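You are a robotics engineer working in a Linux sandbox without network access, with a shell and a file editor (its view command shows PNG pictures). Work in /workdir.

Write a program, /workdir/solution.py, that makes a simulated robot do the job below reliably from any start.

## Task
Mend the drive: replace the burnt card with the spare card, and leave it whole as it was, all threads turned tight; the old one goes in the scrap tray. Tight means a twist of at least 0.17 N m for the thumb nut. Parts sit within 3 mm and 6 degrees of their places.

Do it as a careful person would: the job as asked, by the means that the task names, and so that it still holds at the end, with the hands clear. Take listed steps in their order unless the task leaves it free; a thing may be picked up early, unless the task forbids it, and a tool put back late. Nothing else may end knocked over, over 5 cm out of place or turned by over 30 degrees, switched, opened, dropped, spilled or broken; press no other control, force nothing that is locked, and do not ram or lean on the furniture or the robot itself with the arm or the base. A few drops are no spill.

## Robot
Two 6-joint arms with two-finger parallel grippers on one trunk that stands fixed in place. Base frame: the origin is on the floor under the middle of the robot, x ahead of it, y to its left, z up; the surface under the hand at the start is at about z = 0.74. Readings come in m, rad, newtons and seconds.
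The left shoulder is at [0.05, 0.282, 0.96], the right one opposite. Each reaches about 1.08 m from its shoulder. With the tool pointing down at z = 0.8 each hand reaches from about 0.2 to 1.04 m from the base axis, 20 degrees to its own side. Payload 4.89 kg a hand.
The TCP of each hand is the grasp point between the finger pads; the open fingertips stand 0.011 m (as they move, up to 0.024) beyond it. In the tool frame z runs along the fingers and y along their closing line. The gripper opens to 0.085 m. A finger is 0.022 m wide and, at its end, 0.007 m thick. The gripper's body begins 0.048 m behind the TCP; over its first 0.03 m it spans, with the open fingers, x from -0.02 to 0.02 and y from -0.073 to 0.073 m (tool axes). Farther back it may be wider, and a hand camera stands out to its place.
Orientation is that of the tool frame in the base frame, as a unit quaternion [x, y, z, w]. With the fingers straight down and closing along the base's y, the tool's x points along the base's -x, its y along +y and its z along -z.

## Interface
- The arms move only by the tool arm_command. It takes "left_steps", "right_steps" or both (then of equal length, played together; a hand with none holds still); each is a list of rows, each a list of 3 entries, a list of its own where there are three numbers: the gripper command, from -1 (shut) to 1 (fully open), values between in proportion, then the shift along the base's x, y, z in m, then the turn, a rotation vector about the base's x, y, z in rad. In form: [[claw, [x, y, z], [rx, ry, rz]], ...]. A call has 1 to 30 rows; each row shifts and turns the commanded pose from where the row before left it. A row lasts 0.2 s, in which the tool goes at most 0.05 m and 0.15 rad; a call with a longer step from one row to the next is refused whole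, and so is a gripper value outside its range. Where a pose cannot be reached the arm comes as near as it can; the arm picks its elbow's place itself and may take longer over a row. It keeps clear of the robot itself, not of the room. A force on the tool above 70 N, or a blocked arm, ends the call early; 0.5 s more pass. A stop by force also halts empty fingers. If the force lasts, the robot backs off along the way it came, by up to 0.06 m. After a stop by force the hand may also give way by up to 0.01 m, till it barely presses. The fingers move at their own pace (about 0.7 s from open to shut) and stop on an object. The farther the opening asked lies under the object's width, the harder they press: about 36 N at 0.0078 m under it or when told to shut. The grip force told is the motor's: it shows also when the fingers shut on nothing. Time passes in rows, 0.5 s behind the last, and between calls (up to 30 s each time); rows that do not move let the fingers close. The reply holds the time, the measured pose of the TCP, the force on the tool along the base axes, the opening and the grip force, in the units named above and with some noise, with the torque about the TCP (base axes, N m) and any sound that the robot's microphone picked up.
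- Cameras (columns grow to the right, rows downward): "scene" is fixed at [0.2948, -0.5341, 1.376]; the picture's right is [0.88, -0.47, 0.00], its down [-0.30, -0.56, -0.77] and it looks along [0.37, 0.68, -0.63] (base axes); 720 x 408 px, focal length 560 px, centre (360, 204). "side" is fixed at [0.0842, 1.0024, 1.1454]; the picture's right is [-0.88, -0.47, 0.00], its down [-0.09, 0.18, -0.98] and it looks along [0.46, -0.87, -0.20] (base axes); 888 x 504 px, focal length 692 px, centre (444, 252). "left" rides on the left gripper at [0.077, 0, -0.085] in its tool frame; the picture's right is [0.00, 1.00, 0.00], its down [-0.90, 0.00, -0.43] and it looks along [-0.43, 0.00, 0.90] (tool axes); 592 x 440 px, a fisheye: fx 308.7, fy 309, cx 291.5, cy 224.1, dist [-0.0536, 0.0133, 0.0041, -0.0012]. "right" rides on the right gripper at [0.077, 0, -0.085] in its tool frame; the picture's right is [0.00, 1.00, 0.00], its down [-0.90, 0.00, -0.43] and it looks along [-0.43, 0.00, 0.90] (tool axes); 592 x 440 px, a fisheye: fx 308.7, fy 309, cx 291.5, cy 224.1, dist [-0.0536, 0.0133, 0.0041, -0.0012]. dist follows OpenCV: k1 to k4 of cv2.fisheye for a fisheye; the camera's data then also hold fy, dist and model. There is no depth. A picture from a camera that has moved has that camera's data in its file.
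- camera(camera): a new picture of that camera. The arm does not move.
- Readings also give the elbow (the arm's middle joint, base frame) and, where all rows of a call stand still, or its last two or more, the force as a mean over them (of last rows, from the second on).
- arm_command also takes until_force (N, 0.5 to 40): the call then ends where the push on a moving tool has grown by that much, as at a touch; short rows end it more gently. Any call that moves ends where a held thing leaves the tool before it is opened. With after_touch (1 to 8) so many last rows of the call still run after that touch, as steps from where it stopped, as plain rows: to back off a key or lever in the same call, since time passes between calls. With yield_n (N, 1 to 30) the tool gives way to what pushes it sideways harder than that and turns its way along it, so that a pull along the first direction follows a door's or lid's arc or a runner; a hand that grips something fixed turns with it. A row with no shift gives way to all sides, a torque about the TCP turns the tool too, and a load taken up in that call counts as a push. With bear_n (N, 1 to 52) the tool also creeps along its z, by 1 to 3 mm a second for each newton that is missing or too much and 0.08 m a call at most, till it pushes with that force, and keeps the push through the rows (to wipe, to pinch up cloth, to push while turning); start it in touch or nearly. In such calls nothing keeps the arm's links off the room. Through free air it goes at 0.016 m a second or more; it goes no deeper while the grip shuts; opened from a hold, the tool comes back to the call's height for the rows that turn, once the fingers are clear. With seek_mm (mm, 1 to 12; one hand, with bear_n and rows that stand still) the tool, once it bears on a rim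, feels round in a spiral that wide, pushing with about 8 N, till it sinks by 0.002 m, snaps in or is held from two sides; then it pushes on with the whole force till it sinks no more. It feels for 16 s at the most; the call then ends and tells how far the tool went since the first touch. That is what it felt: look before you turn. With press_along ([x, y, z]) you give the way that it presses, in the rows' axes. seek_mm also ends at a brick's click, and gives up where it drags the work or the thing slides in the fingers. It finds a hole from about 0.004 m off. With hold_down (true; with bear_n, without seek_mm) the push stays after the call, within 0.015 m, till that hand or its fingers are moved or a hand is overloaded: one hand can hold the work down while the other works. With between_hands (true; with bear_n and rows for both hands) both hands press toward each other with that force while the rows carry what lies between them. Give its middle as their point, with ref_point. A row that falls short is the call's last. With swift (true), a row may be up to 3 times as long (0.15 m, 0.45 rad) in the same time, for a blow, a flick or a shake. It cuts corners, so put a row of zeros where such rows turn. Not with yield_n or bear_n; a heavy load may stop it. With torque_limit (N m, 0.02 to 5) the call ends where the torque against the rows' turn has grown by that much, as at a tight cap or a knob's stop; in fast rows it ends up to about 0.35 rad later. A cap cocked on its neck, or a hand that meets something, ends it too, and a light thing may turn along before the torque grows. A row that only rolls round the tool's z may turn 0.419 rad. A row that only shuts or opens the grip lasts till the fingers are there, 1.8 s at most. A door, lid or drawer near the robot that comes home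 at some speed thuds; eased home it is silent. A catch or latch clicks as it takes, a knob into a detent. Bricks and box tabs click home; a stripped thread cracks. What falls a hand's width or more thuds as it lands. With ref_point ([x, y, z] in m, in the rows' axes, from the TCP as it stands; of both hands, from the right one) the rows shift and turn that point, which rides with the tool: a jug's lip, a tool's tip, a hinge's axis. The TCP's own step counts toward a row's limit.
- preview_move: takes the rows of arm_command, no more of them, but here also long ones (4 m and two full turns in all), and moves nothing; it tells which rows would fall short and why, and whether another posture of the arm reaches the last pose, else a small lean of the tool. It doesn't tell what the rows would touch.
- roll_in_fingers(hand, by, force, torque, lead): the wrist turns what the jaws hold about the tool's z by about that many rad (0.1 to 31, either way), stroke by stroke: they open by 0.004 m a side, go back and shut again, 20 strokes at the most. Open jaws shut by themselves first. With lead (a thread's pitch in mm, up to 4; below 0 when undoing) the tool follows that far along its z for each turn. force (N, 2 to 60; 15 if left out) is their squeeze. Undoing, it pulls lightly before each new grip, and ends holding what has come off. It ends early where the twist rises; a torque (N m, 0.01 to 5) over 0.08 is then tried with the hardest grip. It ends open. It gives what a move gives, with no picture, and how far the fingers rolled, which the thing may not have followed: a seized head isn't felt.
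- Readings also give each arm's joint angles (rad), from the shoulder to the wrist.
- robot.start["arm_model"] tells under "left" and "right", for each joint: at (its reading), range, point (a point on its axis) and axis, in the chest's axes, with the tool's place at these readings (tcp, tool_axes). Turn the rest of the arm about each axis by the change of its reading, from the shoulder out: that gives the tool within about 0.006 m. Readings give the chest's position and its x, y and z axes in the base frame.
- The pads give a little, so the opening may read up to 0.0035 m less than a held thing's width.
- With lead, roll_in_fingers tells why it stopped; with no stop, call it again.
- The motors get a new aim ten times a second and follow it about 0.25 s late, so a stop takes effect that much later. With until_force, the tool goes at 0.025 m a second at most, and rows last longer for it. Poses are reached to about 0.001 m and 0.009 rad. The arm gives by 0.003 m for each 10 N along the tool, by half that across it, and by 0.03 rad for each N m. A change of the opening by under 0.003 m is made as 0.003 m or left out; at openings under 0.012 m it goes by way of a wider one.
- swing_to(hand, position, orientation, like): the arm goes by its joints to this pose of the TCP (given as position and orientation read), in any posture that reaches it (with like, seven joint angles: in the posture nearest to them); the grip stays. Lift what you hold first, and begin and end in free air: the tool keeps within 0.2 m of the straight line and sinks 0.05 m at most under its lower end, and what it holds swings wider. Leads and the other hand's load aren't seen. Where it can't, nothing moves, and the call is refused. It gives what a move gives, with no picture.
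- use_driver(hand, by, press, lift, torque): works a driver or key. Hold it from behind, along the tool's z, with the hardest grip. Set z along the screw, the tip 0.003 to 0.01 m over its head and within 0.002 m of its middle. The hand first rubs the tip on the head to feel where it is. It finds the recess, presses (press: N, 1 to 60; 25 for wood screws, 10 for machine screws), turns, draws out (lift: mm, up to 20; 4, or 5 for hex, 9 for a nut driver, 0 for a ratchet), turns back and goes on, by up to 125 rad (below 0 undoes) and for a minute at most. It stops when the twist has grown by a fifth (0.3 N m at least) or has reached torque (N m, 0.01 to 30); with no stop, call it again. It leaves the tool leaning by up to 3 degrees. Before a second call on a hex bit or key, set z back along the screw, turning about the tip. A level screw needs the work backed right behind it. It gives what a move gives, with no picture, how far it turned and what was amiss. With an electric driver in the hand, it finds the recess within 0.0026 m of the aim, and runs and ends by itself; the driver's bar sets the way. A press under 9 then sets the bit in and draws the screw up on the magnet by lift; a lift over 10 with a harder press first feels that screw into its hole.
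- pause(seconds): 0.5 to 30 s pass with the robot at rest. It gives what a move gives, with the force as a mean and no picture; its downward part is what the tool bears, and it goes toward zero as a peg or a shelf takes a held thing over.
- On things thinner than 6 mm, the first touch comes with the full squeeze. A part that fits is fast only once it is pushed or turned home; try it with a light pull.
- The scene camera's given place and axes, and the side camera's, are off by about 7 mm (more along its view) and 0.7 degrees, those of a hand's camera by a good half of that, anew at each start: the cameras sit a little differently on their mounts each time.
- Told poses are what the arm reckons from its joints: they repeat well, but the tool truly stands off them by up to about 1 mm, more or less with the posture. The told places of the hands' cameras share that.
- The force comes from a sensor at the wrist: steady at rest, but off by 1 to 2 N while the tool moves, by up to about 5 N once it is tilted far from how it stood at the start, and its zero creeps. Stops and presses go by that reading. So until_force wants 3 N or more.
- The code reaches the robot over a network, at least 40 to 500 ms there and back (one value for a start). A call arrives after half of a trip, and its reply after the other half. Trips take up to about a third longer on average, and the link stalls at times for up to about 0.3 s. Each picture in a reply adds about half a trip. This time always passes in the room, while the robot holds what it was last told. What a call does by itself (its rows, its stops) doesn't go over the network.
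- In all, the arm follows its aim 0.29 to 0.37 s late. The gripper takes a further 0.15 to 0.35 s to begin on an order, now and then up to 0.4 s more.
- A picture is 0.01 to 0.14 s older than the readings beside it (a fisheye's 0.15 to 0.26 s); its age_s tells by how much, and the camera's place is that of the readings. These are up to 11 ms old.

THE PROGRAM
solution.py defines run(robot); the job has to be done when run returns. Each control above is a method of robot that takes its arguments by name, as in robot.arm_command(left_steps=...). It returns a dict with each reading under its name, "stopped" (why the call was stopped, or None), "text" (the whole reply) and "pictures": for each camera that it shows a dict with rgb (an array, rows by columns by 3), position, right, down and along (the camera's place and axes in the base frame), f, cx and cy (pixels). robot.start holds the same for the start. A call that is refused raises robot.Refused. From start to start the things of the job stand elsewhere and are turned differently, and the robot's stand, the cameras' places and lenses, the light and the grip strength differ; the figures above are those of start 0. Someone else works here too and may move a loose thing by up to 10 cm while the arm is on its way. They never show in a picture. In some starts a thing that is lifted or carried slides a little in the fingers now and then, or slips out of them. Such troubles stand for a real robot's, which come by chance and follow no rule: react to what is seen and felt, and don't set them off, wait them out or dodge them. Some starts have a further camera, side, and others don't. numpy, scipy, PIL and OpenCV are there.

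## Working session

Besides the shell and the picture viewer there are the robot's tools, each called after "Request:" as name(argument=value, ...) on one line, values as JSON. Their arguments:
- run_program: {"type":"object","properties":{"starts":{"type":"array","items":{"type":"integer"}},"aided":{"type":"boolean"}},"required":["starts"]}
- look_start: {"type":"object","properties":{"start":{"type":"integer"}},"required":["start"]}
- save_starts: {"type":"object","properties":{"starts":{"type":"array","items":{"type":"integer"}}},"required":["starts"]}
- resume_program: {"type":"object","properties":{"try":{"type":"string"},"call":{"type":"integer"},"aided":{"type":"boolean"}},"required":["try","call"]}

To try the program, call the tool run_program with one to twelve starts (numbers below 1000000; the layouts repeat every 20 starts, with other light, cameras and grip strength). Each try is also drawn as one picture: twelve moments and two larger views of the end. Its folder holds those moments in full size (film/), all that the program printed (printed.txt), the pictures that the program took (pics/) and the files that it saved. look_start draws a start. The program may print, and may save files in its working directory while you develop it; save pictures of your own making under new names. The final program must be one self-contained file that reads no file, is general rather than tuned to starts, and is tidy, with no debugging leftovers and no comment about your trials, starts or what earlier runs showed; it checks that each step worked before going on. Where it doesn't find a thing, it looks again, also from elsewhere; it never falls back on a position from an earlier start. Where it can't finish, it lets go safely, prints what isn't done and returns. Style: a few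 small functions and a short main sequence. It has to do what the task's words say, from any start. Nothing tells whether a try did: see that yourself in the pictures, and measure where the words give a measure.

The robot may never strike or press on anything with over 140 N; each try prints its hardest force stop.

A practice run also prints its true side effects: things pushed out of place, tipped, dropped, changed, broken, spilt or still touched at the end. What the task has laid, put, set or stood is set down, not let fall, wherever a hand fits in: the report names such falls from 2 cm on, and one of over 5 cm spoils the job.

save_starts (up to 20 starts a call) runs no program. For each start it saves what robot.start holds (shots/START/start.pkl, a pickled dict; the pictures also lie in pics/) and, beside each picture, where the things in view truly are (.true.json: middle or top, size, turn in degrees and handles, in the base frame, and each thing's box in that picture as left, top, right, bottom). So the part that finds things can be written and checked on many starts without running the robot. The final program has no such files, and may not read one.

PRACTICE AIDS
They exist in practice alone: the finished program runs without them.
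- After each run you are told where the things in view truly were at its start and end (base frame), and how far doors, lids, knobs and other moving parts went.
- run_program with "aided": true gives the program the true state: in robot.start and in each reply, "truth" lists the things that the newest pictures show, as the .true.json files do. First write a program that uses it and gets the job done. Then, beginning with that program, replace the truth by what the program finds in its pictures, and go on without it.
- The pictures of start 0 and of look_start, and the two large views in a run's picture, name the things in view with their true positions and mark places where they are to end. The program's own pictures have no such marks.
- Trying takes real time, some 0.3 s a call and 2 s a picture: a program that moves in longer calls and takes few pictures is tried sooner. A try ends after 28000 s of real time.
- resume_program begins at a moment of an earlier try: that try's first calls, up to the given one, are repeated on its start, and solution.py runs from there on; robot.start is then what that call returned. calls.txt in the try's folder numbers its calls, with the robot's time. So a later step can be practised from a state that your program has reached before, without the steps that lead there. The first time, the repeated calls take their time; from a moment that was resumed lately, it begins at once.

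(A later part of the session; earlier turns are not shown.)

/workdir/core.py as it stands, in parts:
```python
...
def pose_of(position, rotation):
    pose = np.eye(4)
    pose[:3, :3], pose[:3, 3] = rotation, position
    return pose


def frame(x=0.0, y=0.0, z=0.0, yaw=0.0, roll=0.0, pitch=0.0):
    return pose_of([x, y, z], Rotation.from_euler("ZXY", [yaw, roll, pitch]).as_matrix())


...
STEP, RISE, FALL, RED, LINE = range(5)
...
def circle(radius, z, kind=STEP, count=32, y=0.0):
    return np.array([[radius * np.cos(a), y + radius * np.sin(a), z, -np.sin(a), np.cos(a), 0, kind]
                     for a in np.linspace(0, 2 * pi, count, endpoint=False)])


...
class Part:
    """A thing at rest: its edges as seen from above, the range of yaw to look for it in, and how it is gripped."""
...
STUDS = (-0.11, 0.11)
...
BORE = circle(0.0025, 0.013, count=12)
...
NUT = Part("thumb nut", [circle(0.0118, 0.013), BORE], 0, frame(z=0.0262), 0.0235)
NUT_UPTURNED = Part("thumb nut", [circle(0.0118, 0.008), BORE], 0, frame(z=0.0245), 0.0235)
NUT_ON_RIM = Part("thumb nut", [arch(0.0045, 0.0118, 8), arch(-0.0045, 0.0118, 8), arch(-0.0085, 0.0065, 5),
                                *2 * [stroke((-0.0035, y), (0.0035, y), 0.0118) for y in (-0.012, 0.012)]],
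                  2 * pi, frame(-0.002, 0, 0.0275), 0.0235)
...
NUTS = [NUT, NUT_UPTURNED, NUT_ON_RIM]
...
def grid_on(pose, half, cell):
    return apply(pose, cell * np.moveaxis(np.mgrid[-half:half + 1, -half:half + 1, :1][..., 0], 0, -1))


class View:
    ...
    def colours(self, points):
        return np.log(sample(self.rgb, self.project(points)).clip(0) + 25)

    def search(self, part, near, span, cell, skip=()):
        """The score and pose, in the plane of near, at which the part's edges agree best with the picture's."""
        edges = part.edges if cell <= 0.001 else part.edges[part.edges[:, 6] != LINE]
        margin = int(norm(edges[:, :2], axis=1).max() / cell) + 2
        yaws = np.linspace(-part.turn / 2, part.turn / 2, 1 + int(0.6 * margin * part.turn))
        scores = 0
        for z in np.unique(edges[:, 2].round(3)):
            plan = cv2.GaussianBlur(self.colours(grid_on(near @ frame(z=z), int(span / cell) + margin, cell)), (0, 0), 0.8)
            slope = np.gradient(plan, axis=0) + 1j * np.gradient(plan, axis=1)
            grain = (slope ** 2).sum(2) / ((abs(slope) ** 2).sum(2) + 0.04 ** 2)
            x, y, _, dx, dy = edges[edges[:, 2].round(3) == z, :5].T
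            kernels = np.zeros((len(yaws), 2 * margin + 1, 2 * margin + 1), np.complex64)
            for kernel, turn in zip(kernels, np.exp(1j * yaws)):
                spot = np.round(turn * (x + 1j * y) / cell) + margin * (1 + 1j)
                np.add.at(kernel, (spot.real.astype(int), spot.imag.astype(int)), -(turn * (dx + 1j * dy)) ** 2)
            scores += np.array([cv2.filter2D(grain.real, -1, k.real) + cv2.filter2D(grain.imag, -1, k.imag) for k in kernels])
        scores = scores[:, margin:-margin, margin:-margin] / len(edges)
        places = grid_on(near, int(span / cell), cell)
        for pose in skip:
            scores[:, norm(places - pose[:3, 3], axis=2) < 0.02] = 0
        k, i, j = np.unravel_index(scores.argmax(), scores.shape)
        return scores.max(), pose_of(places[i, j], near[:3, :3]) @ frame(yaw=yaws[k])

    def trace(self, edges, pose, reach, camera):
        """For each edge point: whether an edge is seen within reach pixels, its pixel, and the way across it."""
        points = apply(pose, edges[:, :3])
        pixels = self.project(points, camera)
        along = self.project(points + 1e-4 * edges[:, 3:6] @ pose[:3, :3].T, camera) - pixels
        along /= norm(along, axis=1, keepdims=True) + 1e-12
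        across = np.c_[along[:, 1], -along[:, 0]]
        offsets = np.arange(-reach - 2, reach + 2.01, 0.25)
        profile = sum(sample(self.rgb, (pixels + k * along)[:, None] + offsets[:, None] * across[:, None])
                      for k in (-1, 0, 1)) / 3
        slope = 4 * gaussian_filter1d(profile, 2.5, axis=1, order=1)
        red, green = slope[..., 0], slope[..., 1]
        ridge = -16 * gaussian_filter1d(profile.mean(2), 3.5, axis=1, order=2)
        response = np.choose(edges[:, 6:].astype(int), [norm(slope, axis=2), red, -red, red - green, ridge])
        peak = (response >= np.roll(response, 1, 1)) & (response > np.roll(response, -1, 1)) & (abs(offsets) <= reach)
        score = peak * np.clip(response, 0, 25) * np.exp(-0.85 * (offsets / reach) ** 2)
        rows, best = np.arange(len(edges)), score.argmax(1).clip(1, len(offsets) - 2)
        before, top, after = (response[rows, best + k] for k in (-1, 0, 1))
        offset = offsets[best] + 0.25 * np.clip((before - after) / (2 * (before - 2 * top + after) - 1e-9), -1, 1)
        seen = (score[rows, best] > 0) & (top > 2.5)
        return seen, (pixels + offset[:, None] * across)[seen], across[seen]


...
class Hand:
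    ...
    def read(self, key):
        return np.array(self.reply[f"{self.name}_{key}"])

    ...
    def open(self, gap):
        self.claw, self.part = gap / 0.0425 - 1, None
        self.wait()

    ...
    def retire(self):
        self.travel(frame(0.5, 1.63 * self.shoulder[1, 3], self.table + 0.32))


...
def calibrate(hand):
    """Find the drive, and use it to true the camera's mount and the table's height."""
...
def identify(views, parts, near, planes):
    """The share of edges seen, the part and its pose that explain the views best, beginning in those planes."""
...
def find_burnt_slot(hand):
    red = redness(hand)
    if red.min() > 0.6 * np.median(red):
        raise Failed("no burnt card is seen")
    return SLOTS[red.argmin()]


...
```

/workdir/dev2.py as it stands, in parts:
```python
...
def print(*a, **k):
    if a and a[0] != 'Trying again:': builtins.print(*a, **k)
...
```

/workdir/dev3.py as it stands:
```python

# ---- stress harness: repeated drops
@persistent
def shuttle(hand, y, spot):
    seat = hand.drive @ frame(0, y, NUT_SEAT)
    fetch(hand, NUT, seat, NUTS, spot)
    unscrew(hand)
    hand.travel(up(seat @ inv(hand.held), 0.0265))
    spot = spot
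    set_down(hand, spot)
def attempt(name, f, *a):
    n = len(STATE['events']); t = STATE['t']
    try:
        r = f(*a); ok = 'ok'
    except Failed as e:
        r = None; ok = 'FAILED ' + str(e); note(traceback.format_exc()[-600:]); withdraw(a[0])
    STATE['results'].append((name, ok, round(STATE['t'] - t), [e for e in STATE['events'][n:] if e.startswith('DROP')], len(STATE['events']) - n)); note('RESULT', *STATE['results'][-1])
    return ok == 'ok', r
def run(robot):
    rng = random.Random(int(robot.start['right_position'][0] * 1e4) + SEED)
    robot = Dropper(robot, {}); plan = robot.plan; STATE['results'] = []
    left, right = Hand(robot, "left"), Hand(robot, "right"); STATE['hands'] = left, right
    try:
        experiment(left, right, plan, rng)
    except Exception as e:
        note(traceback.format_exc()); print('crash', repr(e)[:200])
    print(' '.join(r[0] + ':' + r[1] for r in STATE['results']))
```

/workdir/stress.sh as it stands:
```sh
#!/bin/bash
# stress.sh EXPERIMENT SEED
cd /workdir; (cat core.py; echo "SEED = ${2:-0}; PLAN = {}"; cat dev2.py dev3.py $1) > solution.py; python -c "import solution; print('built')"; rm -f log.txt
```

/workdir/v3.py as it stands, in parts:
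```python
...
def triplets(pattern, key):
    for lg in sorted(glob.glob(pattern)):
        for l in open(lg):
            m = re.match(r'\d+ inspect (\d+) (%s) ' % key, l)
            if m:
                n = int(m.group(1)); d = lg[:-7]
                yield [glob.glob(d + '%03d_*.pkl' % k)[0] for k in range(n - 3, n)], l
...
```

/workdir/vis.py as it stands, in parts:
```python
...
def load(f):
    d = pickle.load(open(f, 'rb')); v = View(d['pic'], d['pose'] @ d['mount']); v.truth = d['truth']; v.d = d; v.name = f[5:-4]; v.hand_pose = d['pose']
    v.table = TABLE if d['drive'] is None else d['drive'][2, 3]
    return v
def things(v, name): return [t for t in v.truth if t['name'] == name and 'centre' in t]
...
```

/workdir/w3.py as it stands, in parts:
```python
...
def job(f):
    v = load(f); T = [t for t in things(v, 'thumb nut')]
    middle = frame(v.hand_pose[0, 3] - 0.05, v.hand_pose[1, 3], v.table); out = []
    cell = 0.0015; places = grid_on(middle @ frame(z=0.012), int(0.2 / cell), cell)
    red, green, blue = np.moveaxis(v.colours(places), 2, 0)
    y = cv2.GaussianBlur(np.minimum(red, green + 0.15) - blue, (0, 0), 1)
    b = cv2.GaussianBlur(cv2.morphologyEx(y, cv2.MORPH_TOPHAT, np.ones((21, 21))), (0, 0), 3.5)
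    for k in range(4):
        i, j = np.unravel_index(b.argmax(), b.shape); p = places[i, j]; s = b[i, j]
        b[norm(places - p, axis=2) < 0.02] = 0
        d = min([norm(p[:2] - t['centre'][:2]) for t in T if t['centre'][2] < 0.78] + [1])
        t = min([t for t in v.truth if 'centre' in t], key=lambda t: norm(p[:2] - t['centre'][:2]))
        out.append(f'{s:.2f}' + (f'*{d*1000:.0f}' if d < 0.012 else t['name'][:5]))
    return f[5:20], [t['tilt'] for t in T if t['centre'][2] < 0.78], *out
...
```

```bash
cd /workdir; sed -i 's|    b = cv2.GaussianBlur(cv2.morphologyEx(y, cv2.MORPH_TOPHAT, np.ones((21, 21))), (0, 0), 3.5)|    b = cv2.GaussianBlur(np.min([cv2.morphologyEx(y, cv2.MORPH_TOPHAT, np.uint8(k)) for k in (np.ones((1, 25)), np.ones((25, 1)), np.eye(19), np.eye(19)[::-1])], 0), (0, 0), 3.5)|' w3.py; time python w3.py
```

```text
027_start61/018 [90] 0.61*1 0.16scrap 0.16burnt 0.15scrap
027_start61/023 [90] 0.62*1 0.17burnt 0.16scrap 0.14red c
027_start61/028 [90] 0.56*0 0.16burnt 0.16scrap 0.13red c
027_start61/029 [90] 0.48*3 0.15card  0.14thumb 0.12thumb
027_start63/018 [90] 0.61*1 0.17burnt 0.13thumb 0.12thumb
027_start63/023 [90] 0.61*1 0.17thumb 0.17burnt 0.12thumb
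027_start63/028 [90] 0.51*0 0.17burnt 0.12thumb 0.12thumb
027_start63/029 [90] 0.42*5 0.16thumb 0.15thumb 0.15thumb
027_start65/018 [90] 0.62*1 0.41thumb 0.32thumb 0.17thumb
027_start65/023 [90] 0.61*0 0.41thumb 0.33thumb 0.17scrap
027_start65/028 [90] 0.59*0 0.41thumb 0.32thumb 0.17thumb
027_start65/029 [90] 0.65*2 0.16spare 0.11thumb 0.10thumb
021_start40/032 [0, 0] 0.17red c 0.17*2 0.08card  0.08card 
021_start41/032 [0, 0] 0.33*2 0.26card  0.16red c 0.07card 
021_start41/048 [0] 0.30burnt 0.21red c 0.18scrap 0.17burnt
021_start42/046 [0, 0] 0.26*1 0.24*0 0.15fan c 0.12scrap
021_start43/042 [0, 0] 0.33*0 0.24red c 0.19red c 0.16card 
021_start43/055 [0] 0.68*1 0.42thumb 0.34thumb 0.21thumb
021_start44/045 [0, 0] 0.28*3 0.20spare 0.15spare 0.06red c
021_start45/032 [0, 0] 0.34card  0.27leafl 0.19red c 0.17*7
021_start46/032 [0, 0] 0.25*9 0.23red c 0.13card  0.10card 
021_start47/032 [0, 0] 0.27*2 0.16red c 0.12leafl 0.06card 
021_start47/048 [0, 180] 0.45*1 0.23*1 0.15spare 0.12red c
021_start47/062 [0] 0.22*2 0.16thumb 0.12thumb 0.10thumb
021_start48/045 [0, 0] 0.53*2 0.49*1 0.12fan c 0.11thumb
021_start49/036 [0, 0] 0.27*2 0.20red c 0.16red c 0.12red c
021_start49/049 [0] 0.54*0 0.26red c 0.14red c 0.09burnt
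real	0m1.008s
user	0m1.276s
sys	0m0.231s
```

```bash
cd /workdir; python - <<'E'
s=open('core.py').read()
a=s.index("    def search(self"); b=s.index("    def trace(self")
s=s[:a]+'''    def agreement(self, part, near, span, cell):
        """Yaws, and for each a map round near of how well the part's edges agree with the picture's."""
        edges = part.edges if cell <= 0.001 else part.edges[part.edges[:, 6] != LINE]
        margin = int(norm(edges[:, :2], axis=1).max() / cell) + 2
        yaws = np.linspace(-part.turn / 2, part.turn / 2, 1 + int(0.6 * margin * part.turn))
        scores = 0
        for z in np.unique(edges[:, 2].round(3)):
            plan = cv2.GaussianBlur(self.colours(grid_on(near @ frame(z=z), int(span / cell) + margin, cell)), (0, 0), 0.8)
            slope = np.gradient(plan, axis=0) + 1j * np.gradient(plan, axis=1)
            grain = (slope ** 2).sum(2) / ((abs(slope) ** 2).sum(2) + 0.04 ** 2)
            x, y, _, dx, dy = edges[edges[:, 2].round(3) == z, :5].T
            kernels = np.zeros((len(yaws), 2 * margin + 1, 2 * margin + 1), np.complex64)
            for kernel, turn in zip(kernels, np.exp(1j * yaws)):
                spot = np.round(turn * (x + 1j * y) / cell) + margin * (1 + 1j)
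                np.add.at(kernel, (spot.real.astype(int), spot.imag.astype(int)), -(turn * (dx + 1j * dy)) ** 2)
            scores += np.array([cv2.filter2D(grain.real, -1, k.real) + cv2.filter2D(grain.imag, -1, k.imag) for k in kernels])
        return yaws, scores[:, margin:-margin, margin:-margin] / len(edges)

    def brass(self, near, span, cell):
        """Like agreement, for a patch of brass that is short in every direction."""
        red, green, blue = np.moveaxis(self.colours(grid_on(near @ frame(z=0.012), int(span / cell), cell)), 2, 0)
        yellow = cv2.GaussianBlur(np.minimum(red, green + 0.15) - blue, (0, 0), 1)
        lines = np.ones((1, 25)), np.ones((25, 1)), np.eye(19), np.eye(19)[::-1]
        short = np.min([cv2.morphologyEx(yellow, cv2.MORPH_TOPHAT, np.uint8(line)) for line in lines], axis=0)
        return [0], 0.3 + cv2.GaussianBlur(short, (0, 0), 3.5)[None]

    def search(self, part, near, span, cell, skip=()):
        """The score and pose, in the plane of near and away from those to skip, at which the part is seen best."""
        by_colour = part is NUT_ON_RIM and cell > 0.001
        yaws, scores = self.brass(near, span, cell) if by_colour else self.agreement(part, near, span, cell)
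        places = grid_on(near, int(span / cell), cell)
        for pose in skip:
            scores[:, norm(places - pose[:3, 3], axis=2) < 0.02] = 0
        k, i, j = np.unravel_index(scores.argmax(), scores.shape)
        return scores.max(), pose_of(places[i, j], near[:3, :3]) @ frame(yaw=yaws[k])

'''+s[b:]
open('core.py','w').write(s)
E
cat > w4.py <<'E'
from v3 import *
import core
def name(p): return ([n for n, q in vars(core).items() if q is p] + [p.name + str(p.width)])[0]
def job(a):
    fs, kind, off = a
    views = [load(f) for f in fs]; t = min(things(views[-1], kind), key=lambda t: norm(np.array(t['centre'][:2]) - views[-1].hand_pose[:2, 3]))
    near = frame(*(np.array(t['centre'][:2]) + off), views[0].table); t0 = time.time()
    s, part, p = identify(views, NUTS, near, [near] * 3); dt = time.time() - t0
    u = Part('u', [circle(0.0118, 0.009), BORE], 0); s2, _, p2 = identify(views, [u], near, [near] * 3)
    return f"{fs[0][5:20]} {kind} {t['tilt']} -> {name(part)} {s:.2f} err {(p[:2,3]-t['centre'][:2])*1000} dz {(p[2,3]-near[2,3])*1000:.1f} {dt:.1f}s | {s2:.2f} {(p2[2,3]-near[2,3])*1000:.1f}"
if __name__ == '__main__':
    J = [(fs, 'thumb nut', (0, 0)) for fs, l in triplets('runs/0[12][1478]_start*/log.txt', 'NUT_UPTURNED')]
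    J += [(fs, 'thumb nut', (0.002, 0)) for fs, l in triplets('runs/021_start4*/log.txt', 'NUT') if float(l.split('[')[1].split(']')[0].split()[2]) < 760][::4]
    J += [(fs, 'card holder', o) for fs, l in list(triplets('runs/021_start4*/log.txt', 'CARD_IN_HOLDER'))[:3] for o in ((0, 0), (0.02, 0.02))]
    J += [(fs, 'scrap tray', o) for fs, l in list(triplets('runs/021_start4*/log.txt', 'TRAY'))[:2] for o in ((-0.04, 0.04),)]
    J += [(fs, 'fan cover', o) for fs, l in list(triplets('runs/021_start4*/log.txt', 'COVER'))[:2] for o in ((0, 0), (0, 0.1))]
    for r in Pool().map(job, J): print(r)
E
time python w4.py
```

```text
018_start21/049 thumb nut 180 -> NUT_UPTURNED 0.83 err [ 0.11 -0.17] dz 0.0 5.7s | 0.84 0.0
018_start21/053 thumb nut 180 -> NUT_UPTURNED 0.85 err [ 0.04 -0.18] dz 0.0 5.4s | 0.86 0.0
021_start47/058 thumb nut 180 -> NUT_UPTURNED 0.87 err [ 1.04 -1.2 ] dz 0.0 5.3s | 0.91 0.0
021_start40/041 thumb nut 0 -> NUT 0.94 err [-0.29  0.27] dz 0.0 8.0s | 0.75 3.1
021_start42/051 thumb nut 0 -> NUT 0.86 err [-0.39 -0.41] dz 0.0 5.5s | 0.73 3.5
021_start44/018 thumb nut 0 -> NUT 0.99 err [0.59 0.35] dz 0.0 4.9s | 0.79 3.8
021_start44/058 thumb nut 0 -> NUT 0.98 err [0.16 0.28] dz 0.0 5.0s | 0.77 3.5
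021_start46/045 thumb nut 0 -> NUT 1.00 err [-0.52 -0.3 ] dz 0.0 6.6s | 0.80 4.0
021_start47/063 thumb nut 0 -> NUT 0.93 err [ 0.18 -1.06] dz 0.0 6.4s | 0.76 4.2
021_start49/046 thumb nut 0 -> NUT 0.98 err [-0.45  0.4 ] dz 0.0 5.2s | 0.76 3.9
021_start40/033 card holder 0 -> NUT_ON_RIM 0.49 err [ 4.11 10.67] dz 0.0 5.3s | 0.43 0.0
021_start40/033 card holder 0 -> NUT_ON_RIM 0.51 err [ 4.11 10.65] dz 0.0 5.5s | 0.43 0.0
021_start41/037 card holder 0 -> NUT_UPTURNED 0.45 err [4.63 3.98] dz 0.0 6.5s | 0.44 0.0
021_start41/037 card holder 0 -> NUT_ON_RIM 0.51 err [5.96 2.3 ] dz 0.0 8.9s | 0.44 0.0
021_start42/043 card holder 0 -> NUT_ON_RIM 0.45 err [ -4.22 -17.35] dz 0.0 11.0s | 0.36 0.0
021_start42/043 card holder 0 -> NUT_ON_RIM 0.48 err [10.79  2.45] dz 0.0 7.3s | 0.36 0.0
021_start40/026 scrap tray 0 -> NUT_ON_RIM 0.46 err [-27.88  38.41] dz 0.0 7.0s | 0.39 3.5
021_start41/026 scrap tray 0 -> NUT_ON_RIM 0.42 err [-19.9   46.49] dz 0.0 7.1s | 0.33 0.0
021_start40/021 fan cover 0 -> NUT_ON_RIM 0.43 err [-0.52 -0.53] dz 0.0 7.7s | 0.37 2.0
021_start40/021 fan cover 0 -> NUT_ON_RIM 0.60 err [  3.31 111.09] dz -4.6 7.1s | 0.46 2.2
021_start40/037 fan cover 0 -> NUT_ON_RIM 0.52 err [2.15 0.11] dz 0.0 6.4s | 0.48 0.0
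021_start40/037 fan cover 0 -> NUT_UPTURNED 0.46 err [ 15.26 111.22] dz 0.0 7.4s | 0.51 -3.2
real	1m32.648s
user	2m52.648s
sys	0m0.180s
```

```bash
cd /workdir; sed -i 's/NUT_UPTURNED = Part("thumb nut", \[circle(0.0118, 0.008), BORE\]/NUT_UPTURNED = Part("thumb nut", [circle(0.0118, 0.009), BORE]/' core.py; grep -n "^NUT_UP" core.py
cat > e_all.py <<'E'
def experiment(left, right, plan, rng):
    right.retire(); calibrate(left); left.retire(); calibrate(right)
    spots = []
    for y in STUDS:
        plan['take_off_nut'] = rng.uniform(0.01, 0.15)
        ok, spot = attempt('nut_off', take_off_nut, right, y); plan.clear()
        for k in range(2 if y < 0 else 0):
            if ok:
                plan['shuttle'] = rng.uniform(0.04, 0.3); ok, _ = attempt('shuttle', shuttle, right, y, spot); plan.clear()
        spots.append(spot if ok else None)
    plan['take_off_cover'] = rng.uniform(0.03, 0.25)
    ok, cover = attempt('cover_off', take_off_cover, right); plan.clear(); right.retire()
    if not ok: return
    slot = find_burnt_slot(left)
    plan['scrap_card'] = rng.uniform(0.02, 0.45); ok, _ = attempt('scrap', scrap_card, left, slot); plan.clear(); left.retire()
    plan['plug_spare'] = rng.uniform(0.03, 0.25); ok, _ = attempt('spare', plug_spare, right, slot); plan.clear()
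    plan['put_on_cover'] = rng.uniform(0.03, 0.27); ok, _ = attempt('cover_on', put_on_cover, right, cover); plan.clear()
    if ok and spots[0] is not None:
        plan['put_on_nut'] = rng.uniform(0.15, 0.21); attempt('nut_on', put_on_nut, right, STUDS[0], spots[0])
    right.retire()
E
./stress.sh e_all.py 1
```

```text
140:NUT_UPTURNED = Part("thumb nut", [circle(0.0118, 0.009), BORE], 0, frame(z=0.0245), 0.0235)
built
```

Request:
run_program(starts=[60,62,64,66,68,69,70,72,73,75,77,79], aided=true)

```text
start 60: the program ran to its end; ended at 4529 s after 1382 calls; force stops 0; side effects: none; picture: runs/028_start60/film.png
truly, at the start (base frame, m): fan cover middle [0.609, 0.0, 0.82], turned -90.0 degrees; red card middle [0.604, 0.069, 0.78], turned -90.0 degrees; red card middle [0.604, 0.023, 0.78], turned -90.0 degrees; red card middle [0.604, -0.023, 0.78], turned -90.0 degrees; spare card middle [0.689, -0.154, 0.77], turned -103.0 degrees; thumb nut middle [0.609, 0.11, 0.82], turned -90.0 degrees; thumb nut middle [0.609, -0.11, 0.82], turned -90.0 degrees; burnt card middle [0.604, -0.069, 0.78], turned -90.0 degrees; scrap tray top [0.695, 0.143, 0.744], turned 94.0 degrees; card holder middle [0.694, -0.155, 0.751], turned -103.0 degrees; scrap tray middle [0.695, 0.143, 0.754], turned 94.0 degrees
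truly, at the end (base frame, m): fan cover middle [0.517, -0.008, 0.753], turned -86.0 degrees; red card middle [0.604, 0.069, 0.78], turned -90.0 degrees; red card middle [0.604, 0.023, 0.78], turned -90.0 degrees; red card middle [0.604, -0.023, 0.78], turned -90.0 degrees; spare card middle [0.622, -0.001, 0.774], turned 117.0 degrees; thumb nut middle [0.493, 0.111, 0.746], turned 174.0 degrees; thumb nut middle [0.503, -0.11, 0.746], turned 156.0 degrees; burnt card middle [0.681, 0.144, 0.75], turned 90.0 degrees; scrap tray top [0.695, 0.143, 0.744], turned 94.0 degrees
nut_off:ok shuttle:ok shuttle:ok nut_off:ok cover_off:ok scrap:ok spare:FAILED the spare card is not found cover_on:FAILED the fan cover is not found

start 62: the program ran to its end; ended at 1090 s after 551 calls; force stops 0; side effects: none; picture: runs/028_start62/film.png
truly, at the start (base frame, m): fan cover middle [0.709, 0.0, 0.82], turned -90.0 degrees; red card middle [0.704, 0.069, 0.78], turned -90.0 degrees; red card middle [0.704, 0.023, 0.78], turned -90.0 degrees; red card middle [0.704, -0.023, 0.78], turned -90.0 degrees; spare card middle [0.605, -0.144, 0.77], turned -91.0 degrees; thumb nut middle [0.709, 0.11, 0.82], turned -90.0 degrees; thumb nut middle [0.709, -0.11, 0.82], turned -90.0 degrees; burnt card middle [0.704, -0.069, 0.78], turned -90.0 degrees; scrap tray top [0.694, 0.23, 0.744], turned -90.0 degrees; card holder middle [0.61, -0.144, 0.751], turned -91.0 degrees; leaflet middle [0.888, -0.046, 0.873], turned -89.0 degrees; scrap tray middle [0.694, 0.23, 0.754], turned -90.0 degrees
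truly, at the end (base frame, m): fan cover middle [0.604, -0.02, 0.753], turned -90.0 degrees; red card middle [0.704, 0.069, 0.78], turned -90.0 degrees; red card middle [0.704, 0.023, 0.78], turned -90.0 degrees; red card middle [0.704, -0.023, 0.78], turned -90.0 degrees; spare card middle [0.602, -0.173, 0.77], turned -91.0 degrees; thumb nut middle [0.572, 0.111, 0.746], turned -174.0 degrees; thumb nut middle [0.61, -0.07, 0.746], turned -118.0 degrees; burnt card middle [0.704, -0.069, 0.78], turned -90.0 degrees; scrap tray top [0.694, 0.23, 0.744], turned -90.0 degrees; scrap tray middle [0.694, 0.23, 0.754], turned -90.0 degrees; card holder middle [0.607, -0.174, 0.751], turned -91.0 degrees
nut_off:ok shuttle:ok shuttle:ok nut_off:ok cover_off:FAILED the fan cover is not found

start 64: the program ran to its end; ended at 1723 s after 703 calls; force stops 0; side effects: none; picture: runs/028_start64/film.png
truly, at the start (base frame, m): fan cover middle [0.659, 0.0, 0.82], turned -90.0 degrees; red card middle [0.654, 0.069, 0.78], turned -90.0 degrees; red card middle [0.654, 0.023, 0.78], turned -90.0 degrees; red card middle [0.654, -0.023, 0.78], turned -90.0 degrees; spare card middle [0.615, -0.207, 0.77], turned -91.0 degrees; thumb nut middle [0.659, 0.11, 0.82], turned -90.0 degrees; thumb nut middle [0.659, -0.11, 0.82], turned -90.0 degrees; burnt card middle [0.654, -0.069, 0.78], turned -90.0 degrees; scrap tray top [0.644, 0.23, 0.744], turned -90.0 degrees; scrap tray middle [0.644, 0.23, 0.754], turned -90.0 degrees; card holder middle [0.621, -0.207, 0.751], turned -91.0 degrees
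truly, at the end (base frame, m): fan cover middle [0.379, 0.017, 0.753], turned -105.0 degrees; red card middle [0.654, 0.069, 0.78], turned -90.0 degrees; red card middle [0.654, 0.023, 0.78], turned -90.0 degrees; red card middle [0.654, -0.023, 0.78], turned -90.0 degrees; spare card middle [0.654, -0.069, 0.78], turned -90.0 degrees; thumb nut middle [0.59, 0.201, 0.752], turned 91.0 degrees; thumb nut middle [0.559, 0.11, 0.746], turned -131.0 degrees; burnt card middle [0.655, 0.231, 0.75], turned -90.0 degrees; scrap tray top [0.644, 0.23, 0.744], turned -90.0 degrees; scrap tray middle [0.644, 0.23, 0.754], turned -90.0 degrees; card holder middle [0.621, -0.205, 0.751], turned -94.0 degrees
nut_off:ok shuttle:ok shuttle:ok nut_off:ok cover_off:ok scrap:ok spare:ok cover_on:FAILED the fan cover is not found

start 66: the program ran to its end; ended at 1989 s after 958 calls; force stops 0; side effects: none; picture: runs/028_start66/film.png
truly, at the start (base frame, m): fan cover middle [0.609, 0.0, 0.82], turned -90.0 degrees; red card middle [0.604, 0.069, 0.78], turned -90.0 degrees; red card middle [0.604, 0.023, 0.78], turned -90.0 degrees; red card middle [0.604, -0.023, 0.78], turned -90.0 degrees; spare card middle [0.72, -0.182, 0.77], turned -66.0 degrees; thumb nut middle [0.609, 0.11, 0.82], turned -90.0 degrees; thumb nut middle [0.609, -0.11, 0.82], turned -90.0 degrees; burnt card middle [0.604, -0.069, 0.78], turned -90.0 degrees; scrap tray top [0.594, 0.23, 0.744], turned -90.0 degrees; card holder middle [0.725, -0.18, 0.751], turned -66.0 degrees; scrap tray middle [0.594, 0.23, 0.754], turned -90.0 degrees; leaflet middle [0.922, -0.034, 0.873], turned -84.0 degrees
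truly, at the end (base frame, m): fan cover middle [0.609, 0.0, 0.82], turned -90.0 degrees; red card middle [0.604, 0.069, 0.78], turned -90.0 degrees; red card middle [0.604, 0.023, 0.78], turned -90.0 degrees; red card middle [0.604, -0.023, 0.78], turned -90.0 degrees; spare card middle [0.604, -0.068, 0.78], turned -90.0 degrees; thumb nut middle [0.609, -0.11, 0.82], turned 1.0 degrees; thumb nut middle [0.464, -0.114, 0.746], turned 46.0 degrees; burnt card middle [0.579, 0.23, 0.75], turned -90.0 degrees; scrap tray top [0.594, 0.23, 0.744], turned -90.0 degrees; scrap tray middle [0.594, 0.23, 0.754], turned -90.0 degrees
nut_off:ok shuttle:ok shuttle:ok nut_off:ok cover_off:ok scrap:ok spare:ok cover_on:ok nut_on:ok

start 68: the program ran to its end; ended at 1603 s after 766 calls; force stops 0; side effects: none; picture: runs/028_start68/film.png
truly, at the start (base frame, m): fan cover middle [0.609, -0.05, 0.82], turned -90.0 degrees; red card middle [0.604, 0.019, 0.78], turned -90.0 degrees; red card middle [0.604, -0.027, 0.78], turned -90.0 degrees; red card middle [0.604, -0.073, 0.78], turned -90.0 degrees; spare card middle [0.624, -0.234, 0.77], turned -92.0 degrees; thumb nut middle [0.609, 0.06, 0.82], turned -90.0 degrees; thumb nut middle [0.609, -0.16, 0.82], turned -90.0 degrees; burnt card middle [0.604, -0.119, 0.78], turned -90.0 degrees; scrap tray top [0.614, 0.145, 0.744], turned -164.0 degrees; card holder middle [0.63, -0.234, 0.751], turned -92.0 degrees; scrap tray middle [0.614, 0.145, 0.754], turned -164.0 degrees
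truly, at the end (base frame, m): fan cover middle [0.609, -0.05, 0.82], turned -90.0 degrees; red card middle [0.604, 0.019, 0.78], turned -90.0 degrees; red card middle [0.604, -0.027, 0.78], turned -90.0 degrees; red card middle [0.604, -0.073, 0.78], turned -90.0 degrees; spare card middle [0.603, -0.119, 0.78], turned -90.0 degrees; thumb nut middle [0.609, -0.16, 0.82], turned -43.0 degrees; thumb nut middle [0.509, 0.06, 0.746], turned 32.0 degrees; burnt card middle [0.621, 0.144, 0.75], turned -91.0 degrees; scrap tray top [0.614, 0.145, 0.744], turned -164.0 degrees; card holder middle [0.626, -0.235, 0.751], turned -93.0 degrees
nut_off:ok shuttle:ok shuttle:ok nut_off:ok cover_off:ok scrap:ok spare:ok cover_on:ok nut_on:ok

start 69: the program ran to its end; ended at 2219 s after 824 calls; force stops 1, the hardest at 81 N; side effects: drive card burnt was dropped, not set down; picture: runs/028_start69/film.png
truly, at the start (base frame, m): fan cover middle [0.559, -0.05, 0.82], turned -90.0 degrees; red card middle [0.554, 0.019, 0.78], turned -90.0 degrees; red card middle [0.554, -0.027, 0.78], turned -90.0 degrees; red card middle [0.554, -0.073, 0.78], turned -90.0 degrees; spare card middle [0.423, -0.173, 0.77], turned -98.0 degrees; thumb nut middle [0.559, 0.06, 0.82], turned -90.0 degrees; thumb nut middle [0.559, -0.16, 0.82], turned -90.0 degrees; burnt card middle [0.554, -0.119, 0.78], turned -90.0 degrees; scrap tray top [0.544, 0.18, 0.744], turned -90.0 degrees; scrap tray middle [0.544, 0.18, 0.754], turned -90.0 degrees; leaflet middle [0.784, -0.022, 0.873], turned -107.0 degrees; card holder middle [0.428, -0.174, 0.751], turned -98.0 degrees
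truly, at the end (base frame, m): fan cover middle [0.559, -0.05, 0.82], turned -90.0 degrees; red card middle [0.554, 0.019, 0.78], turned -90.0 degrees; red card middle [0.554, -0.027, 0.78], turned -90.0 degrees; red card middle [0.554, -0.073, 0.78], turned -90.0 degrees; spare card middle [0.423, -0.172, 0.77], turned -92.0 degrees; thumb nut middle [0.461, 0.058, 0.746], turned -17.0 degrees; thumb nut middle [0.442, -0.187, 0.768], turned 103.0 degrees; burnt card middle [0.265, 0.297, 0.746], turned 18.0 degrees; scrap tray top [0.544, 0.18, 0.744], turned -90.0 degrees; scrap tray middle [0.544, 0.18, 0.754], turned -90.0 degrees; card holder middle [0.429, -0.173, 0.751], turned -92.0 degrees
nut_off:ok shuttle:FAILED the right arm does not get to its place nut_off:ok cover_off:ok scrap:FAILED the left arm does not get to its place spare:FAILED something is in the way of the spare card cover_on:ok

start 70: the program ran to its end; ended at 2646 s after 1037 calls; force stops 0; side effects: none; picture: runs/028_start70/film.png
truly, at the start (base frame, m): fan cover middle [0.609, -0.05, 0.82], turned -90.0 degrees; red card middle [0.604, 0.019, 0.78], turned -90.0 degrees; red card middle [0.604, -0.027, 0.78], turned -90.0 degrees; red card middle [0.604, -0.073, 0.78], turned -90.0 degrees; spare card middle [0.453, -0.271, 0.77], turned -111.0 degrees; thumb nut middle [0.609, 0.06, 0.82], turned -90.0 degrees; thumb nut middle [0.609, -0.16, 0.82], turned -90.0 degrees; burnt card middle [0.604, -0.119, 0.78], turned -90.0 degrees; scrap tray top [0.65, 0.138, 0.744], turned -15.0 degrees; card holder middle [0.458, -0.273, 0.751], turned -111.0 degrees; scrap tray middle [0.65, 0.138, 0.754], turned -15.0 degrees; leaflet middle [0.893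, -0.142, 0.873], turned -82.0 degrees
truly, at the end (base frame, m): fan cover middle [0.609, -0.05, 0.82], turned -90.0 degrees; red card middle [0.604, 0.019, 0.78], turned -90.0 degrees; red card middle [0.604, -0.027, 0.78], turned -90.0 degrees; red card middle [0.604, -0.073, 0.78], turned -90.0 degrees; spare card middle [0.342, -0.217, 0.746], turned 33.0 degrees; thumb nut middle [0.521, 0.379, 0.752], turned -100.0 degrees; thumb nut middle [0.609, -0.16, 0.82], turned -148.0 degrees; burnt card middle [0.66, 0.139, 0.75], turned -90.0 degrees; scrap tray top [0.65, 0.138, 0.744], turned -15.0 degrees; card holder middle [0.456, -0.271, 0.751], turned -110.0 degrees
nut_off:ok shuttle:ok shuttle:ok nut_off:ok cover_off:ok scrap:ok spare:FAILED the right arm does not get to its place cover_on:ok nut_on:ok

start 72: the program ran to its end; ended at 2867 s after 1191 calls; force stops 0; side effects: drive nut on the floor; picture: runs/028_start72/film.png
truly, at the start (base frame, m): fan cover middle [0.609, 0.05, 0.82], turned -90.0 degrees; red card middle [0.604, 0.119, 0.78], turned -90.0 degrees; red card middle [0.604, 0.073, 0.78], turned -90.0 degrees; red card middle [0.604, 0.027, 0.78], turned -90.0 degrees; spare card middle [0.562, -0.17, 0.77], turned -85.0 degrees; thumb nut middle [0.609, 0.16, 0.82], turned -90.0 degrees; thumb nut middle [0.609, -0.06, 0.82], turned -90.0 degrees; burnt card middle [0.604, -0.019, 0.78], turned -90.0 degrees; scrap tray top [0.594, 0.28, 0.744], turned -90.0 degrees; card holder middle [0.567, -0.169, 0.751], turned -85.0 degrees; scrap tray middle [0.594, 0.28, 0.754], turned -90.0 degrees
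truly, at the end (base frame, m): fan cover middle [0.61, 0.051, 0.82], turned -90.0 degrees; red card middle [0.604, 0.119, 0.78], turned -90.0 degrees; red card middle [0.604, 0.073, 0.78], turned -90.0 degrees; red card middle [0.604, 0.027, 0.78], turned -90.0 degrees; spare card middle [0.603, -0.019, 0.78], turned -90.0 degrees; thumb nut middle [0.154, 1.193, 0.012], turned -60.0 degrees; thumb nut middle [0.609, -0.06, 0.82], turned 161.0 degrees; burnt card middle [0.578, 0.279, 0.75], turned -89.0 degrees; scrap tray top [0.592, 0.28, 0.744], turned -90.0 degrees; scrap tray middle [0.592, 0.28, 0.754], turned -90.0 degrees; card holder middle [0.564, -0.162, 0.751], turned -88.0 degrees
nut_off:ok shuttle:ok shuttle:ok nut_off:ok cover_off:ok scrap:FAILED the burnt card does not come to rest at its place spare:ok cover_on:ok nut_on:ok

start 73: the program ran to its end; ended at 1203 s after 560 calls; force stops 0; side effects: none; picture: runs/028_start73/film.png
truly, at the start (base frame, m): fan cover middle [0.609, 0.05, 0.82], turned -90.0 degrees; red card middle [0.604, 0.119, 0.78], turned -90.0 degrees; red card middle [0.604, 0.073, 0.78], turned -90.0 degrees; red card middle [0.604, 0.027, 0.78], turned -90.0 degrees; spare card middle [0.576, -0.145, 0.77], turned -72.0 degrees; thumb nut middle [0.609, 0.16, 0.82], turned -90.0 degrees; thumb nut middle [0.609, -0.06, 0.82], turned -90.0 degrees; burnt card middle [0.604, -0.019, 0.78], turned -90.0 degrees; scrap tray top [0.706, -0.016, 0.744], turned 177.0 degrees; card holder middle [0.581, -0.143, 0.751], turned -72.0 degrees; scrap tray middle [0.706, -0.016, 0.754], turned 177.0 degrees; leaflet middle [0.895, -0.036, 0.873], turned -94.0 degrees
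truly, at the end (base frame, m): fan cover middle [0.61, 0.051, 0.84], turned -88.0 degrees; red card middle [0.604, 0.119, 0.78], turned -90.0 degrees; red card middle [0.604, 0.073, 0.78], turned -90.0 degrees; red card middle [0.604, 0.027, 0.78], turned -90.0 degrees; spare card middle [0.581, -0.175, 0.77], turned -76.0 degrees; thumb nut middle [0.509, 0.161, 0.746], turned 47.0 degrees; thumb nut middle [0.509, -0.107, 0.746], turned 77.0 degrees; burnt card middle [0.604, -0.019, 0.78], turned -90.0 degrees; scrap tray top [0.706, -0.016, 0.744], turned 177.0 degrees; card holder middle [0.586, -0.173, 0.751], turned -76.0 degrees
nut_off:ok shuttle:ok shuttle:ok nut_off:ok cover_off:FAILED the fan cover is not found

start 75: the program ran to its end; ended at 1606 s after 766 calls; force stops 0; side effects: none; picture: runs/028_start75/film.png
truly, at the start (base frame, m): fan cover middle [0.609, -0.1, 0.82], turned -90.0 degrees; red card middle [0.604, -0.031, 0.78], turned -90.0 degrees; red card middle [0.604, -0.077, 0.78], turned -90.0 degrees; red card middle [0.604, -0.123, 0.78], turned -90.0 degrees; spare card middle [0.645, -0.332, 0.77], turned -127.0 degrees; thumb nut middle [0.609, 0.01, 0.82], turned -90.0 degrees; thumb nut middle [0.609, -0.21, 0.82], turned -90.0 degrees; burnt card middle [0.604, -0.169, 0.78], turned -90.0 degrees; scrap tray top [0.594, 0.13, 0.744], turned -90.0 degrees; scrap tray middle [0.594, 0.13, 0.754], turned -90.0 degrees; card holder middle [0.649, -0.336, 0.751], turned -127.0 degrees; leaflet middle [0.842, 0.007, 0.873], turned -87.0 degrees
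truly, at the end (base frame, m): fan cover middle [0.609, -0.099, 0.82], turned -90.0 degrees; red card middle [0.604, -0.031, 0.78], turned -90.0 degrees; red card middle [0.604, -0.077, 0.78], turned -90.0 degrees; red card middle [0.603, -0.168, 0.78], turned -90.0 degrees; spare card middle [0.54, -0.211, 0.746], turned -148.0 degrees; thumb nut middle [0.609, -0.21, 0.82], turned 18.0 degrees; thumb nut middle [0.509, 0.009, 0.746], turned -1.0 degrees; burnt card middle [0.602, 0.13, 0.75], turned -90.0 degrees; scrap tray top [0.594, 0.13, 0.744], turned -90.0 degrees; card holder middle [0.649, -0.335, 0.751], turned -127.0 degrees
nut_off:ok shuttle:ok shuttle:ok nut_off:ok cover_off:ok scrap:ok spare:ok cover_on:ok nut_on:ok

start 77: the program ran to its end; ended at 4329 s after 1617 calls; force stops 0; side effects: none; picture: runs/028_start77/film.png
truly, at the start (base frame, m): fan cover middle [0.609, 0.05, 0.82], turned -90.0 degrees; red card middle [0.604, 0.119, 0.78], turned -90.0 degrees; red card middle [0.604, 0.073, 0.78], turned -90.0 degrees; red card middle [0.604, 0.027, 0.78], turned -90.0 degrees; spare card middle [0.448, -0.029, 0.77], turned -120.0 degrees; thumb nut middle [0.609, 0.16, 0.82], turned -90.0 degrees; thumb nut middle [0.609, -0.06, 0.82], turned -90.0 degrees; burnt card middle [0.604, -0.019, 0.78], turned -90.0 degrees; scrap tray top [0.614, 0.252, 0.744], turned -158.0 degrees; scrap tray middle [0.614, 0.252, 0.754], turned -158.0 degrees; card holder middle [0.453, -0.032, 0.751], turned -120.0 degrees
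truly, at the end (base frame, m): fan cover middle [0.609, 0.049, 0.82], turned -90.0 degrees; red card middle [0.604, 0.119, 0.78], turned -90.0 degrees; red card middle [0.604, 0.073, 0.78], turned -90.0 degrees; red card middle [0.604, 0.027, 0.78], turned -90.0 degrees; spare card middle [0.496, 0.09, 0.746], turned -98.0 degrees; thumb nut middle [0.609, -0.06, 0.82], turned -128.0 degrees; thumb nut middle [0.279, 0.465, 0.752], turned 107.0 degrees; burnt card middle [0.634, 0.256, 0.75], turned -87.0 degrees; scrap tray top [0.63, 0.258, 0.744], turned -154.0 degrees; scrap tray middle [0.63, 0.258, 0.754], turned -154.0 degrees
nut_off:ok shuttle:ok shuttle:ok nut_off:ok cover_off:ok scrap:ok spare:FAILED the right arm does not get to its place cover_on:ok nut_on:ok

start 79: the program ran to its end; ended at 1257 s after 529 calls; force stops 0; side effects: none; picture: runs/028_start79/film.png
truly, at the start (base frame, m): fan cover middle [0.659, 0.0, 0.82], turned -90.0 degrees; red card middle [0.654, 0.069, 0.78], turned -90.0 degrees; red card middle [0.654, 0.023, 0.78], turned -90.0 degrees; red card middle [0.654, -0.023, 0.78], turned -90.0 degrees; spare card middle [0.496, -0.168, 0.77], turned -99.0 degrees; thumb nut middle [0.659, 0.11, 0.82], turned -90.0 degrees; thumb nut middle [0.659, -0.11, 0.82], turned -90.0 degrees; burnt card middle [0.654, -0.069, 0.78], turned -90.0 degrees; scrap tray top [0.714, 0.189, 0.744], turned -1.0 degrees; card holder middle [0.502, -0.169, 0.751], turned -99.0 degrees; scrap tray middle [0.714, 0.189, 0.754], turned -1.0 degrees
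truly, at the end (base frame, m): fan cover middle [0.49, -0.022, 0.753], turned -109.0 degrees; red card middle [0.654, 0.069, 0.78], turned -90.0 degrees; red card middle [0.654, 0.023, 0.78], turned -90.0 degrees; red card middle [0.654, -0.023, 0.78], turned -90.0 degrees; spare card middle [0.49, -0.197, 0.77], turned -104.0 degrees; thumb nut middle [0.518, 0.111, 0.746], turned -137.0 degrees; thumb nut middle [0.511, -0.093, 0.746], turned 99.0 degrees; burnt card middle [0.654, -0.069, 0.78], turned -90.0 degrees; scrap tray top [0.714, 0.189, 0.744], turned -1.0 degrees; card holder middle [0.496, -0.198, 0.751], turned -104.0 degrees
nut_off:ok shuttle:ok shuttle:ok nut_off:ok cover_off:FAILED the fan cover is not found
```

```bash
cd /workdir; for s in 60 62 64 73 79; do echo "== $s"; awk '/DROP (take_off|put_on)_cover/{p=1} p&&/RESULT/{exit} p' runs/028_start$s/log.txt | grep -v "^[0-9]*     \|^ \|Traceback\|^$" | head -9 | cut -c1-200; done
```

```text
== 60
878 EVENT DROP take_off_cover 0.044 ([0, 1, 81], 0)
878 EVENT 878 the fan cover slipped out of the fingers
903 inspect 76 COVER [609.2  -1.2 805.4] -0.3 tilt 0 0.74 9.3 ('fan cover', [0.609, 0.0, 0.82], -90.0, 0)
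== 62
963 EVENT DROP take_off_cover 0.053 ([-105, -21, 13], 180)
963 EVENT 963 the fan cover slipped out of the fingers
986 inspect 84 COVER [708.3   0.8 806.1] -0.1 tilt 0 0.24 32.4 ('burnt card', [0.704, -0.069, 0.78], -90.0, 0)
1019 search 85 fan cover 0.54 [608.  25.]
1026 search 86 fan cover 0.49 [ 722. -101.]
1034 search 87 fan cover 0.43 [660.  73.]
1041 search 88 fan cover 0.48 [602. -25.]
1049 search 89 fan cover 0.44 [603.   6.]
1057 search 90 fan cover 0.44 [ 724. -116.]
== 64
975 EVENT DROP take_off_cover 0.193 ([-158, -1, 12], 0)
975 EVENT 975 the fan cover slipped out of the fingers
993 search 71 fan cover 0.77 [501.   1.]
1013 inspect 74 COVER [500.9   0.5 740.9] 3.1 tilt 0 0.84 10.3 ('fan cover', [0.501, 0.0, 0.753], -88.0, 0)
== 73
1071 EVENT DROP take_off_cover 0.039 ([1, 1, 100], 0)
1071 EVENT 1071 the fan cover slipped out of the fingers
1097 inspect 83 COVER [618.6  62.5 805.7] 3.3 tilt 0 0.23 32.3 ('fan cover', [0.61, 0.051, 0.84], -88.0, 0)
1130 search 84 fan cover 0.46 [624. -50.]
1137 search 85 fan cover 0.42 [580. 121.]
1144 search 86 fan cover 0.39 [259. 172.]
1152 search 87 fan cover 0.39 [584. 163.]
1160 search 88 fan cover 0.42 [623. -67.]
1169 search 89 fan cover 0.37 [568.  61.]
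== 79
1114 EVENT DROP take_off_cover 0.049 ([-169, -22, 13], 180)
1114 EVENT 1114 the fan cover slipped out of the fingers
1143 inspect 84 COVER [661.4 -12.6 805.7] 23.4 tilt 0 0.19 32.4 ('burnt card', [0.654, -0.069, 0.78], -90.0, 0)
1177 search 85 fan cover 0.51 [660. -69.]
1184 search 86 fan cover 0.4 [ 632. -111.]
1193 search 87 fan cover 0.44 [489. -16.]
1201 search 88 fan cover 0.37 [728. 205.]
1211 search 89 fan cover 0.4 [490.  -6.]
1220 search 90 fan cover 0.47 [682. 166.]
```

```bash
cd /workdir; show(){ awk -v pat="$2" '$0~pat{p=1} p&&/RESULT/{exit} p' runs/028_start$1/log.txt | grep -v "^[0-9]*     \|^ \|Traceback\|^$" | head -${3:-12} | cut -c1-170; }; for s in 60 64; do echo "== $s"; show $s "DROP put_on_cover" 7; done; echo == 60 spare; show 60 "DROP plug_spare" 8; echo == 69; grep "DROP shuttle" runs/028_start69/log.txt | grep EVENT; show 69 "DROP shuttle" 14;  show 69 "DROP scrap" 12;
```

```text
== 60
4394 EVENT DROP put_on_cover 0.267 ([-92, -7, 14], 180)
4394 EVENT 4394 the fan cover slipped out of the fingers
4420 inspect 344 COVER [611.2  15.8 805.4] -0.2 tilt 0 0.17 17.6 ('spare card', [0.622, -0.001, 0.774], 117.0, 119)
4441 search 345 fan cover 0.62 [683. 135.]
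4456 inspect 348 COVER [682.8 137.2 739.4] 83.9 tilt 0 0.14 16.6 ('burnt card', [0.681, 0.144, 0.75], 90.0, 90)
4456 search 348 fan cover 0.48 [672.  99.]
4478 search 349 fan cover 0.47 [510.  35.]
== 64
1631 EVENT DROP put_on_cover 0.131 ([-280, 16, 12], 180)
1631 EVENT 1631 the fan cover slipped out of the fingers
1645 search 120 fan cover 0.42 [381.  20.]
1653 search 121 fan cover 0.5 [658. -68.]
1661 search 122 fan cover 0.44 [ 632. -110.]
1669 search 123 fan cover 0.43 [376.   9.]
1678 search 124 fan cover 0.34 [ 616. -196.]
== 60 spare
1150 EVENT DROP plug_spare 0.2 ([13, 0, 35], 119)
1150 EVENT 1150 the spare card slipped out of the fingers
1176 inspect 102 CARD [608.9 -33.5 744. ] 11.5 tilt 6 0.38 10.2 ('spare card', [0.622, -0.001, 0.774], 117.0, 119)
1190 search 103 spare card 0.95 [ 695. -159.]
1190 search 103 spare card 0.81 [694. 144.]
1190 search 103 spare card 0.69 [697. 147.]
1211 inspect 106 CARD_IN_HOLDER [ 693.6 -155.8  742.8] -13.0 tilt 0 0.58 64.4 ('card holder', [0.694, -0.155, 0.751], -103.0, 0)
1211 search 106 spare card 0.73 [581. -98.]
== 69
362 EVENT DROP shuttle 0.29 ([-66, -151, 6], 180)
362 EVENT DROP shuttle 0.29 ([-66, -151, 6], 180)
362 EVENT 362 the thumb nut slipped out of the fingers
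375 search 33 thumb nut 0.94 [ 492. -202.]
375 search 33 thumb nut 0.93 [ 492. -202.]
375 search 33 thumb nut 0.76 [ 489. -203.]
390 inspect 36 NUT_UPTURNED [ 492.6 -200.7  739.6] 0.0 tilt 0 0.86 8.3 ('thumb nut', [0.493, -0.201, 0.746], 124.0, 180)
411 EVENT 411 the thumb nut slipped out of the fingers
415 STOPPED stopped in row 16 (right hand): the held thing left the tool; the commanded pose is now the measured one
420 search 38 thumb nut 0.93 [ 441. -182.]
420 search 38 thumb nut 0.93 [ 441. -182.]
420 search 38 thumb nut 0.47 [ 560. -157.]
434 inspect 41 NUT_ON_RIM [ 422.5 -187.9  749.2] 175.9 tilt 29 0.57 22.8 ('card holder', [0.426, -0.172, 0.751], -94.0, 0)
434 search 41 thumb nut 0.41 [527. -76.]
434 search 41 thumb nut 0.38 [ 516. -173.]
1538 EVENT DROP scrap_card 0.44 ([-294, 347, 6], 90)
1538 EVENT 1538 the card slipped out of the fingers
1548 search 132 scrap tray 0.98 [544. 180.]
1563 inspect 135 TRAY [543.8 180.  739.7] -89.9 tilt 0 0.87 3.0 ('scrap tray', [0.544, 0.18, 0.754], -90.0, 0)
1568 search 136 scrap tray 0.96 [542. 180.]
1568 check_tray False
1574 search 137 burnt card 0.53 [519.  65.]
1574 search 137 burnt card 0.48 [362. -46.]
1582 search 138 burnt card 0.55 [524.  65.]
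1582 search 138 burnt card 0.52 [545.  -9.]
1591 search 139 burnt card 0.83 [269. 285.]
1591 search 139 burnt card 0.73 [267. 290.]
```

```bash
cd /workdir; grep -h "RESULT" runs/028*/log.txt | grep "nut\|shuttle" | sed 's/.*RESULT //; s/DROP [a-z_]* //' | cut -c1-110 | awk '{print}' | sort -k1,1 -s | paste - - | column -t -s $'\t' | cut -c1-190; grep -h "MOVE FAILED\|STOPPED" runs/028*/log.txt | grep -v "left the tool" | cut -c1-200
```

```text
1166 STOPPED stopped in row 12 (right hand): the force on the tool passed its limit at 81 N (the readings are from after the stop); the commanded pose is now the measured one
1166 MOVE FAILED [0.58 0.01 0.84] [0.58 0.01 0.79] -0.03832982943870901 [0.36 0.55 0.   1.91 2.81 1.2  0.41] time: 1166.0
1627 MOVE FAILED [0.27 0.29 0.82] [0.27 0.28 0.8 ] -1.2573930427262765 [ 0.   -0.38  0.    2.77  2.4   1.57 -1.26] time: 1626.9
2233 MOVE FAILED [ 0.34 -0.22  0.88] [ 0.33 -0.23  0.81] -3.1405072994112833 [ 0.47 -0.07  0.    2.39  2.25  1.91  3.06] time: 2232.8
2240 MOVE FAILED [ 0.34 -0.21  0.82] [ 0.34 -0.2   0.84] -2.5954619250828213 [0.48 0.12 0.   2.46 2.5  1.9  3.06] time: 2240.0
3506 MOVE FAILED [0.56 0.08 0.89] [0.64 0.24 0.83] -3.1389555255838113 [0.61 0.88 0.   0.89 1.32 1.6  3.06] time: 3506.5bash: column: command not found
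```

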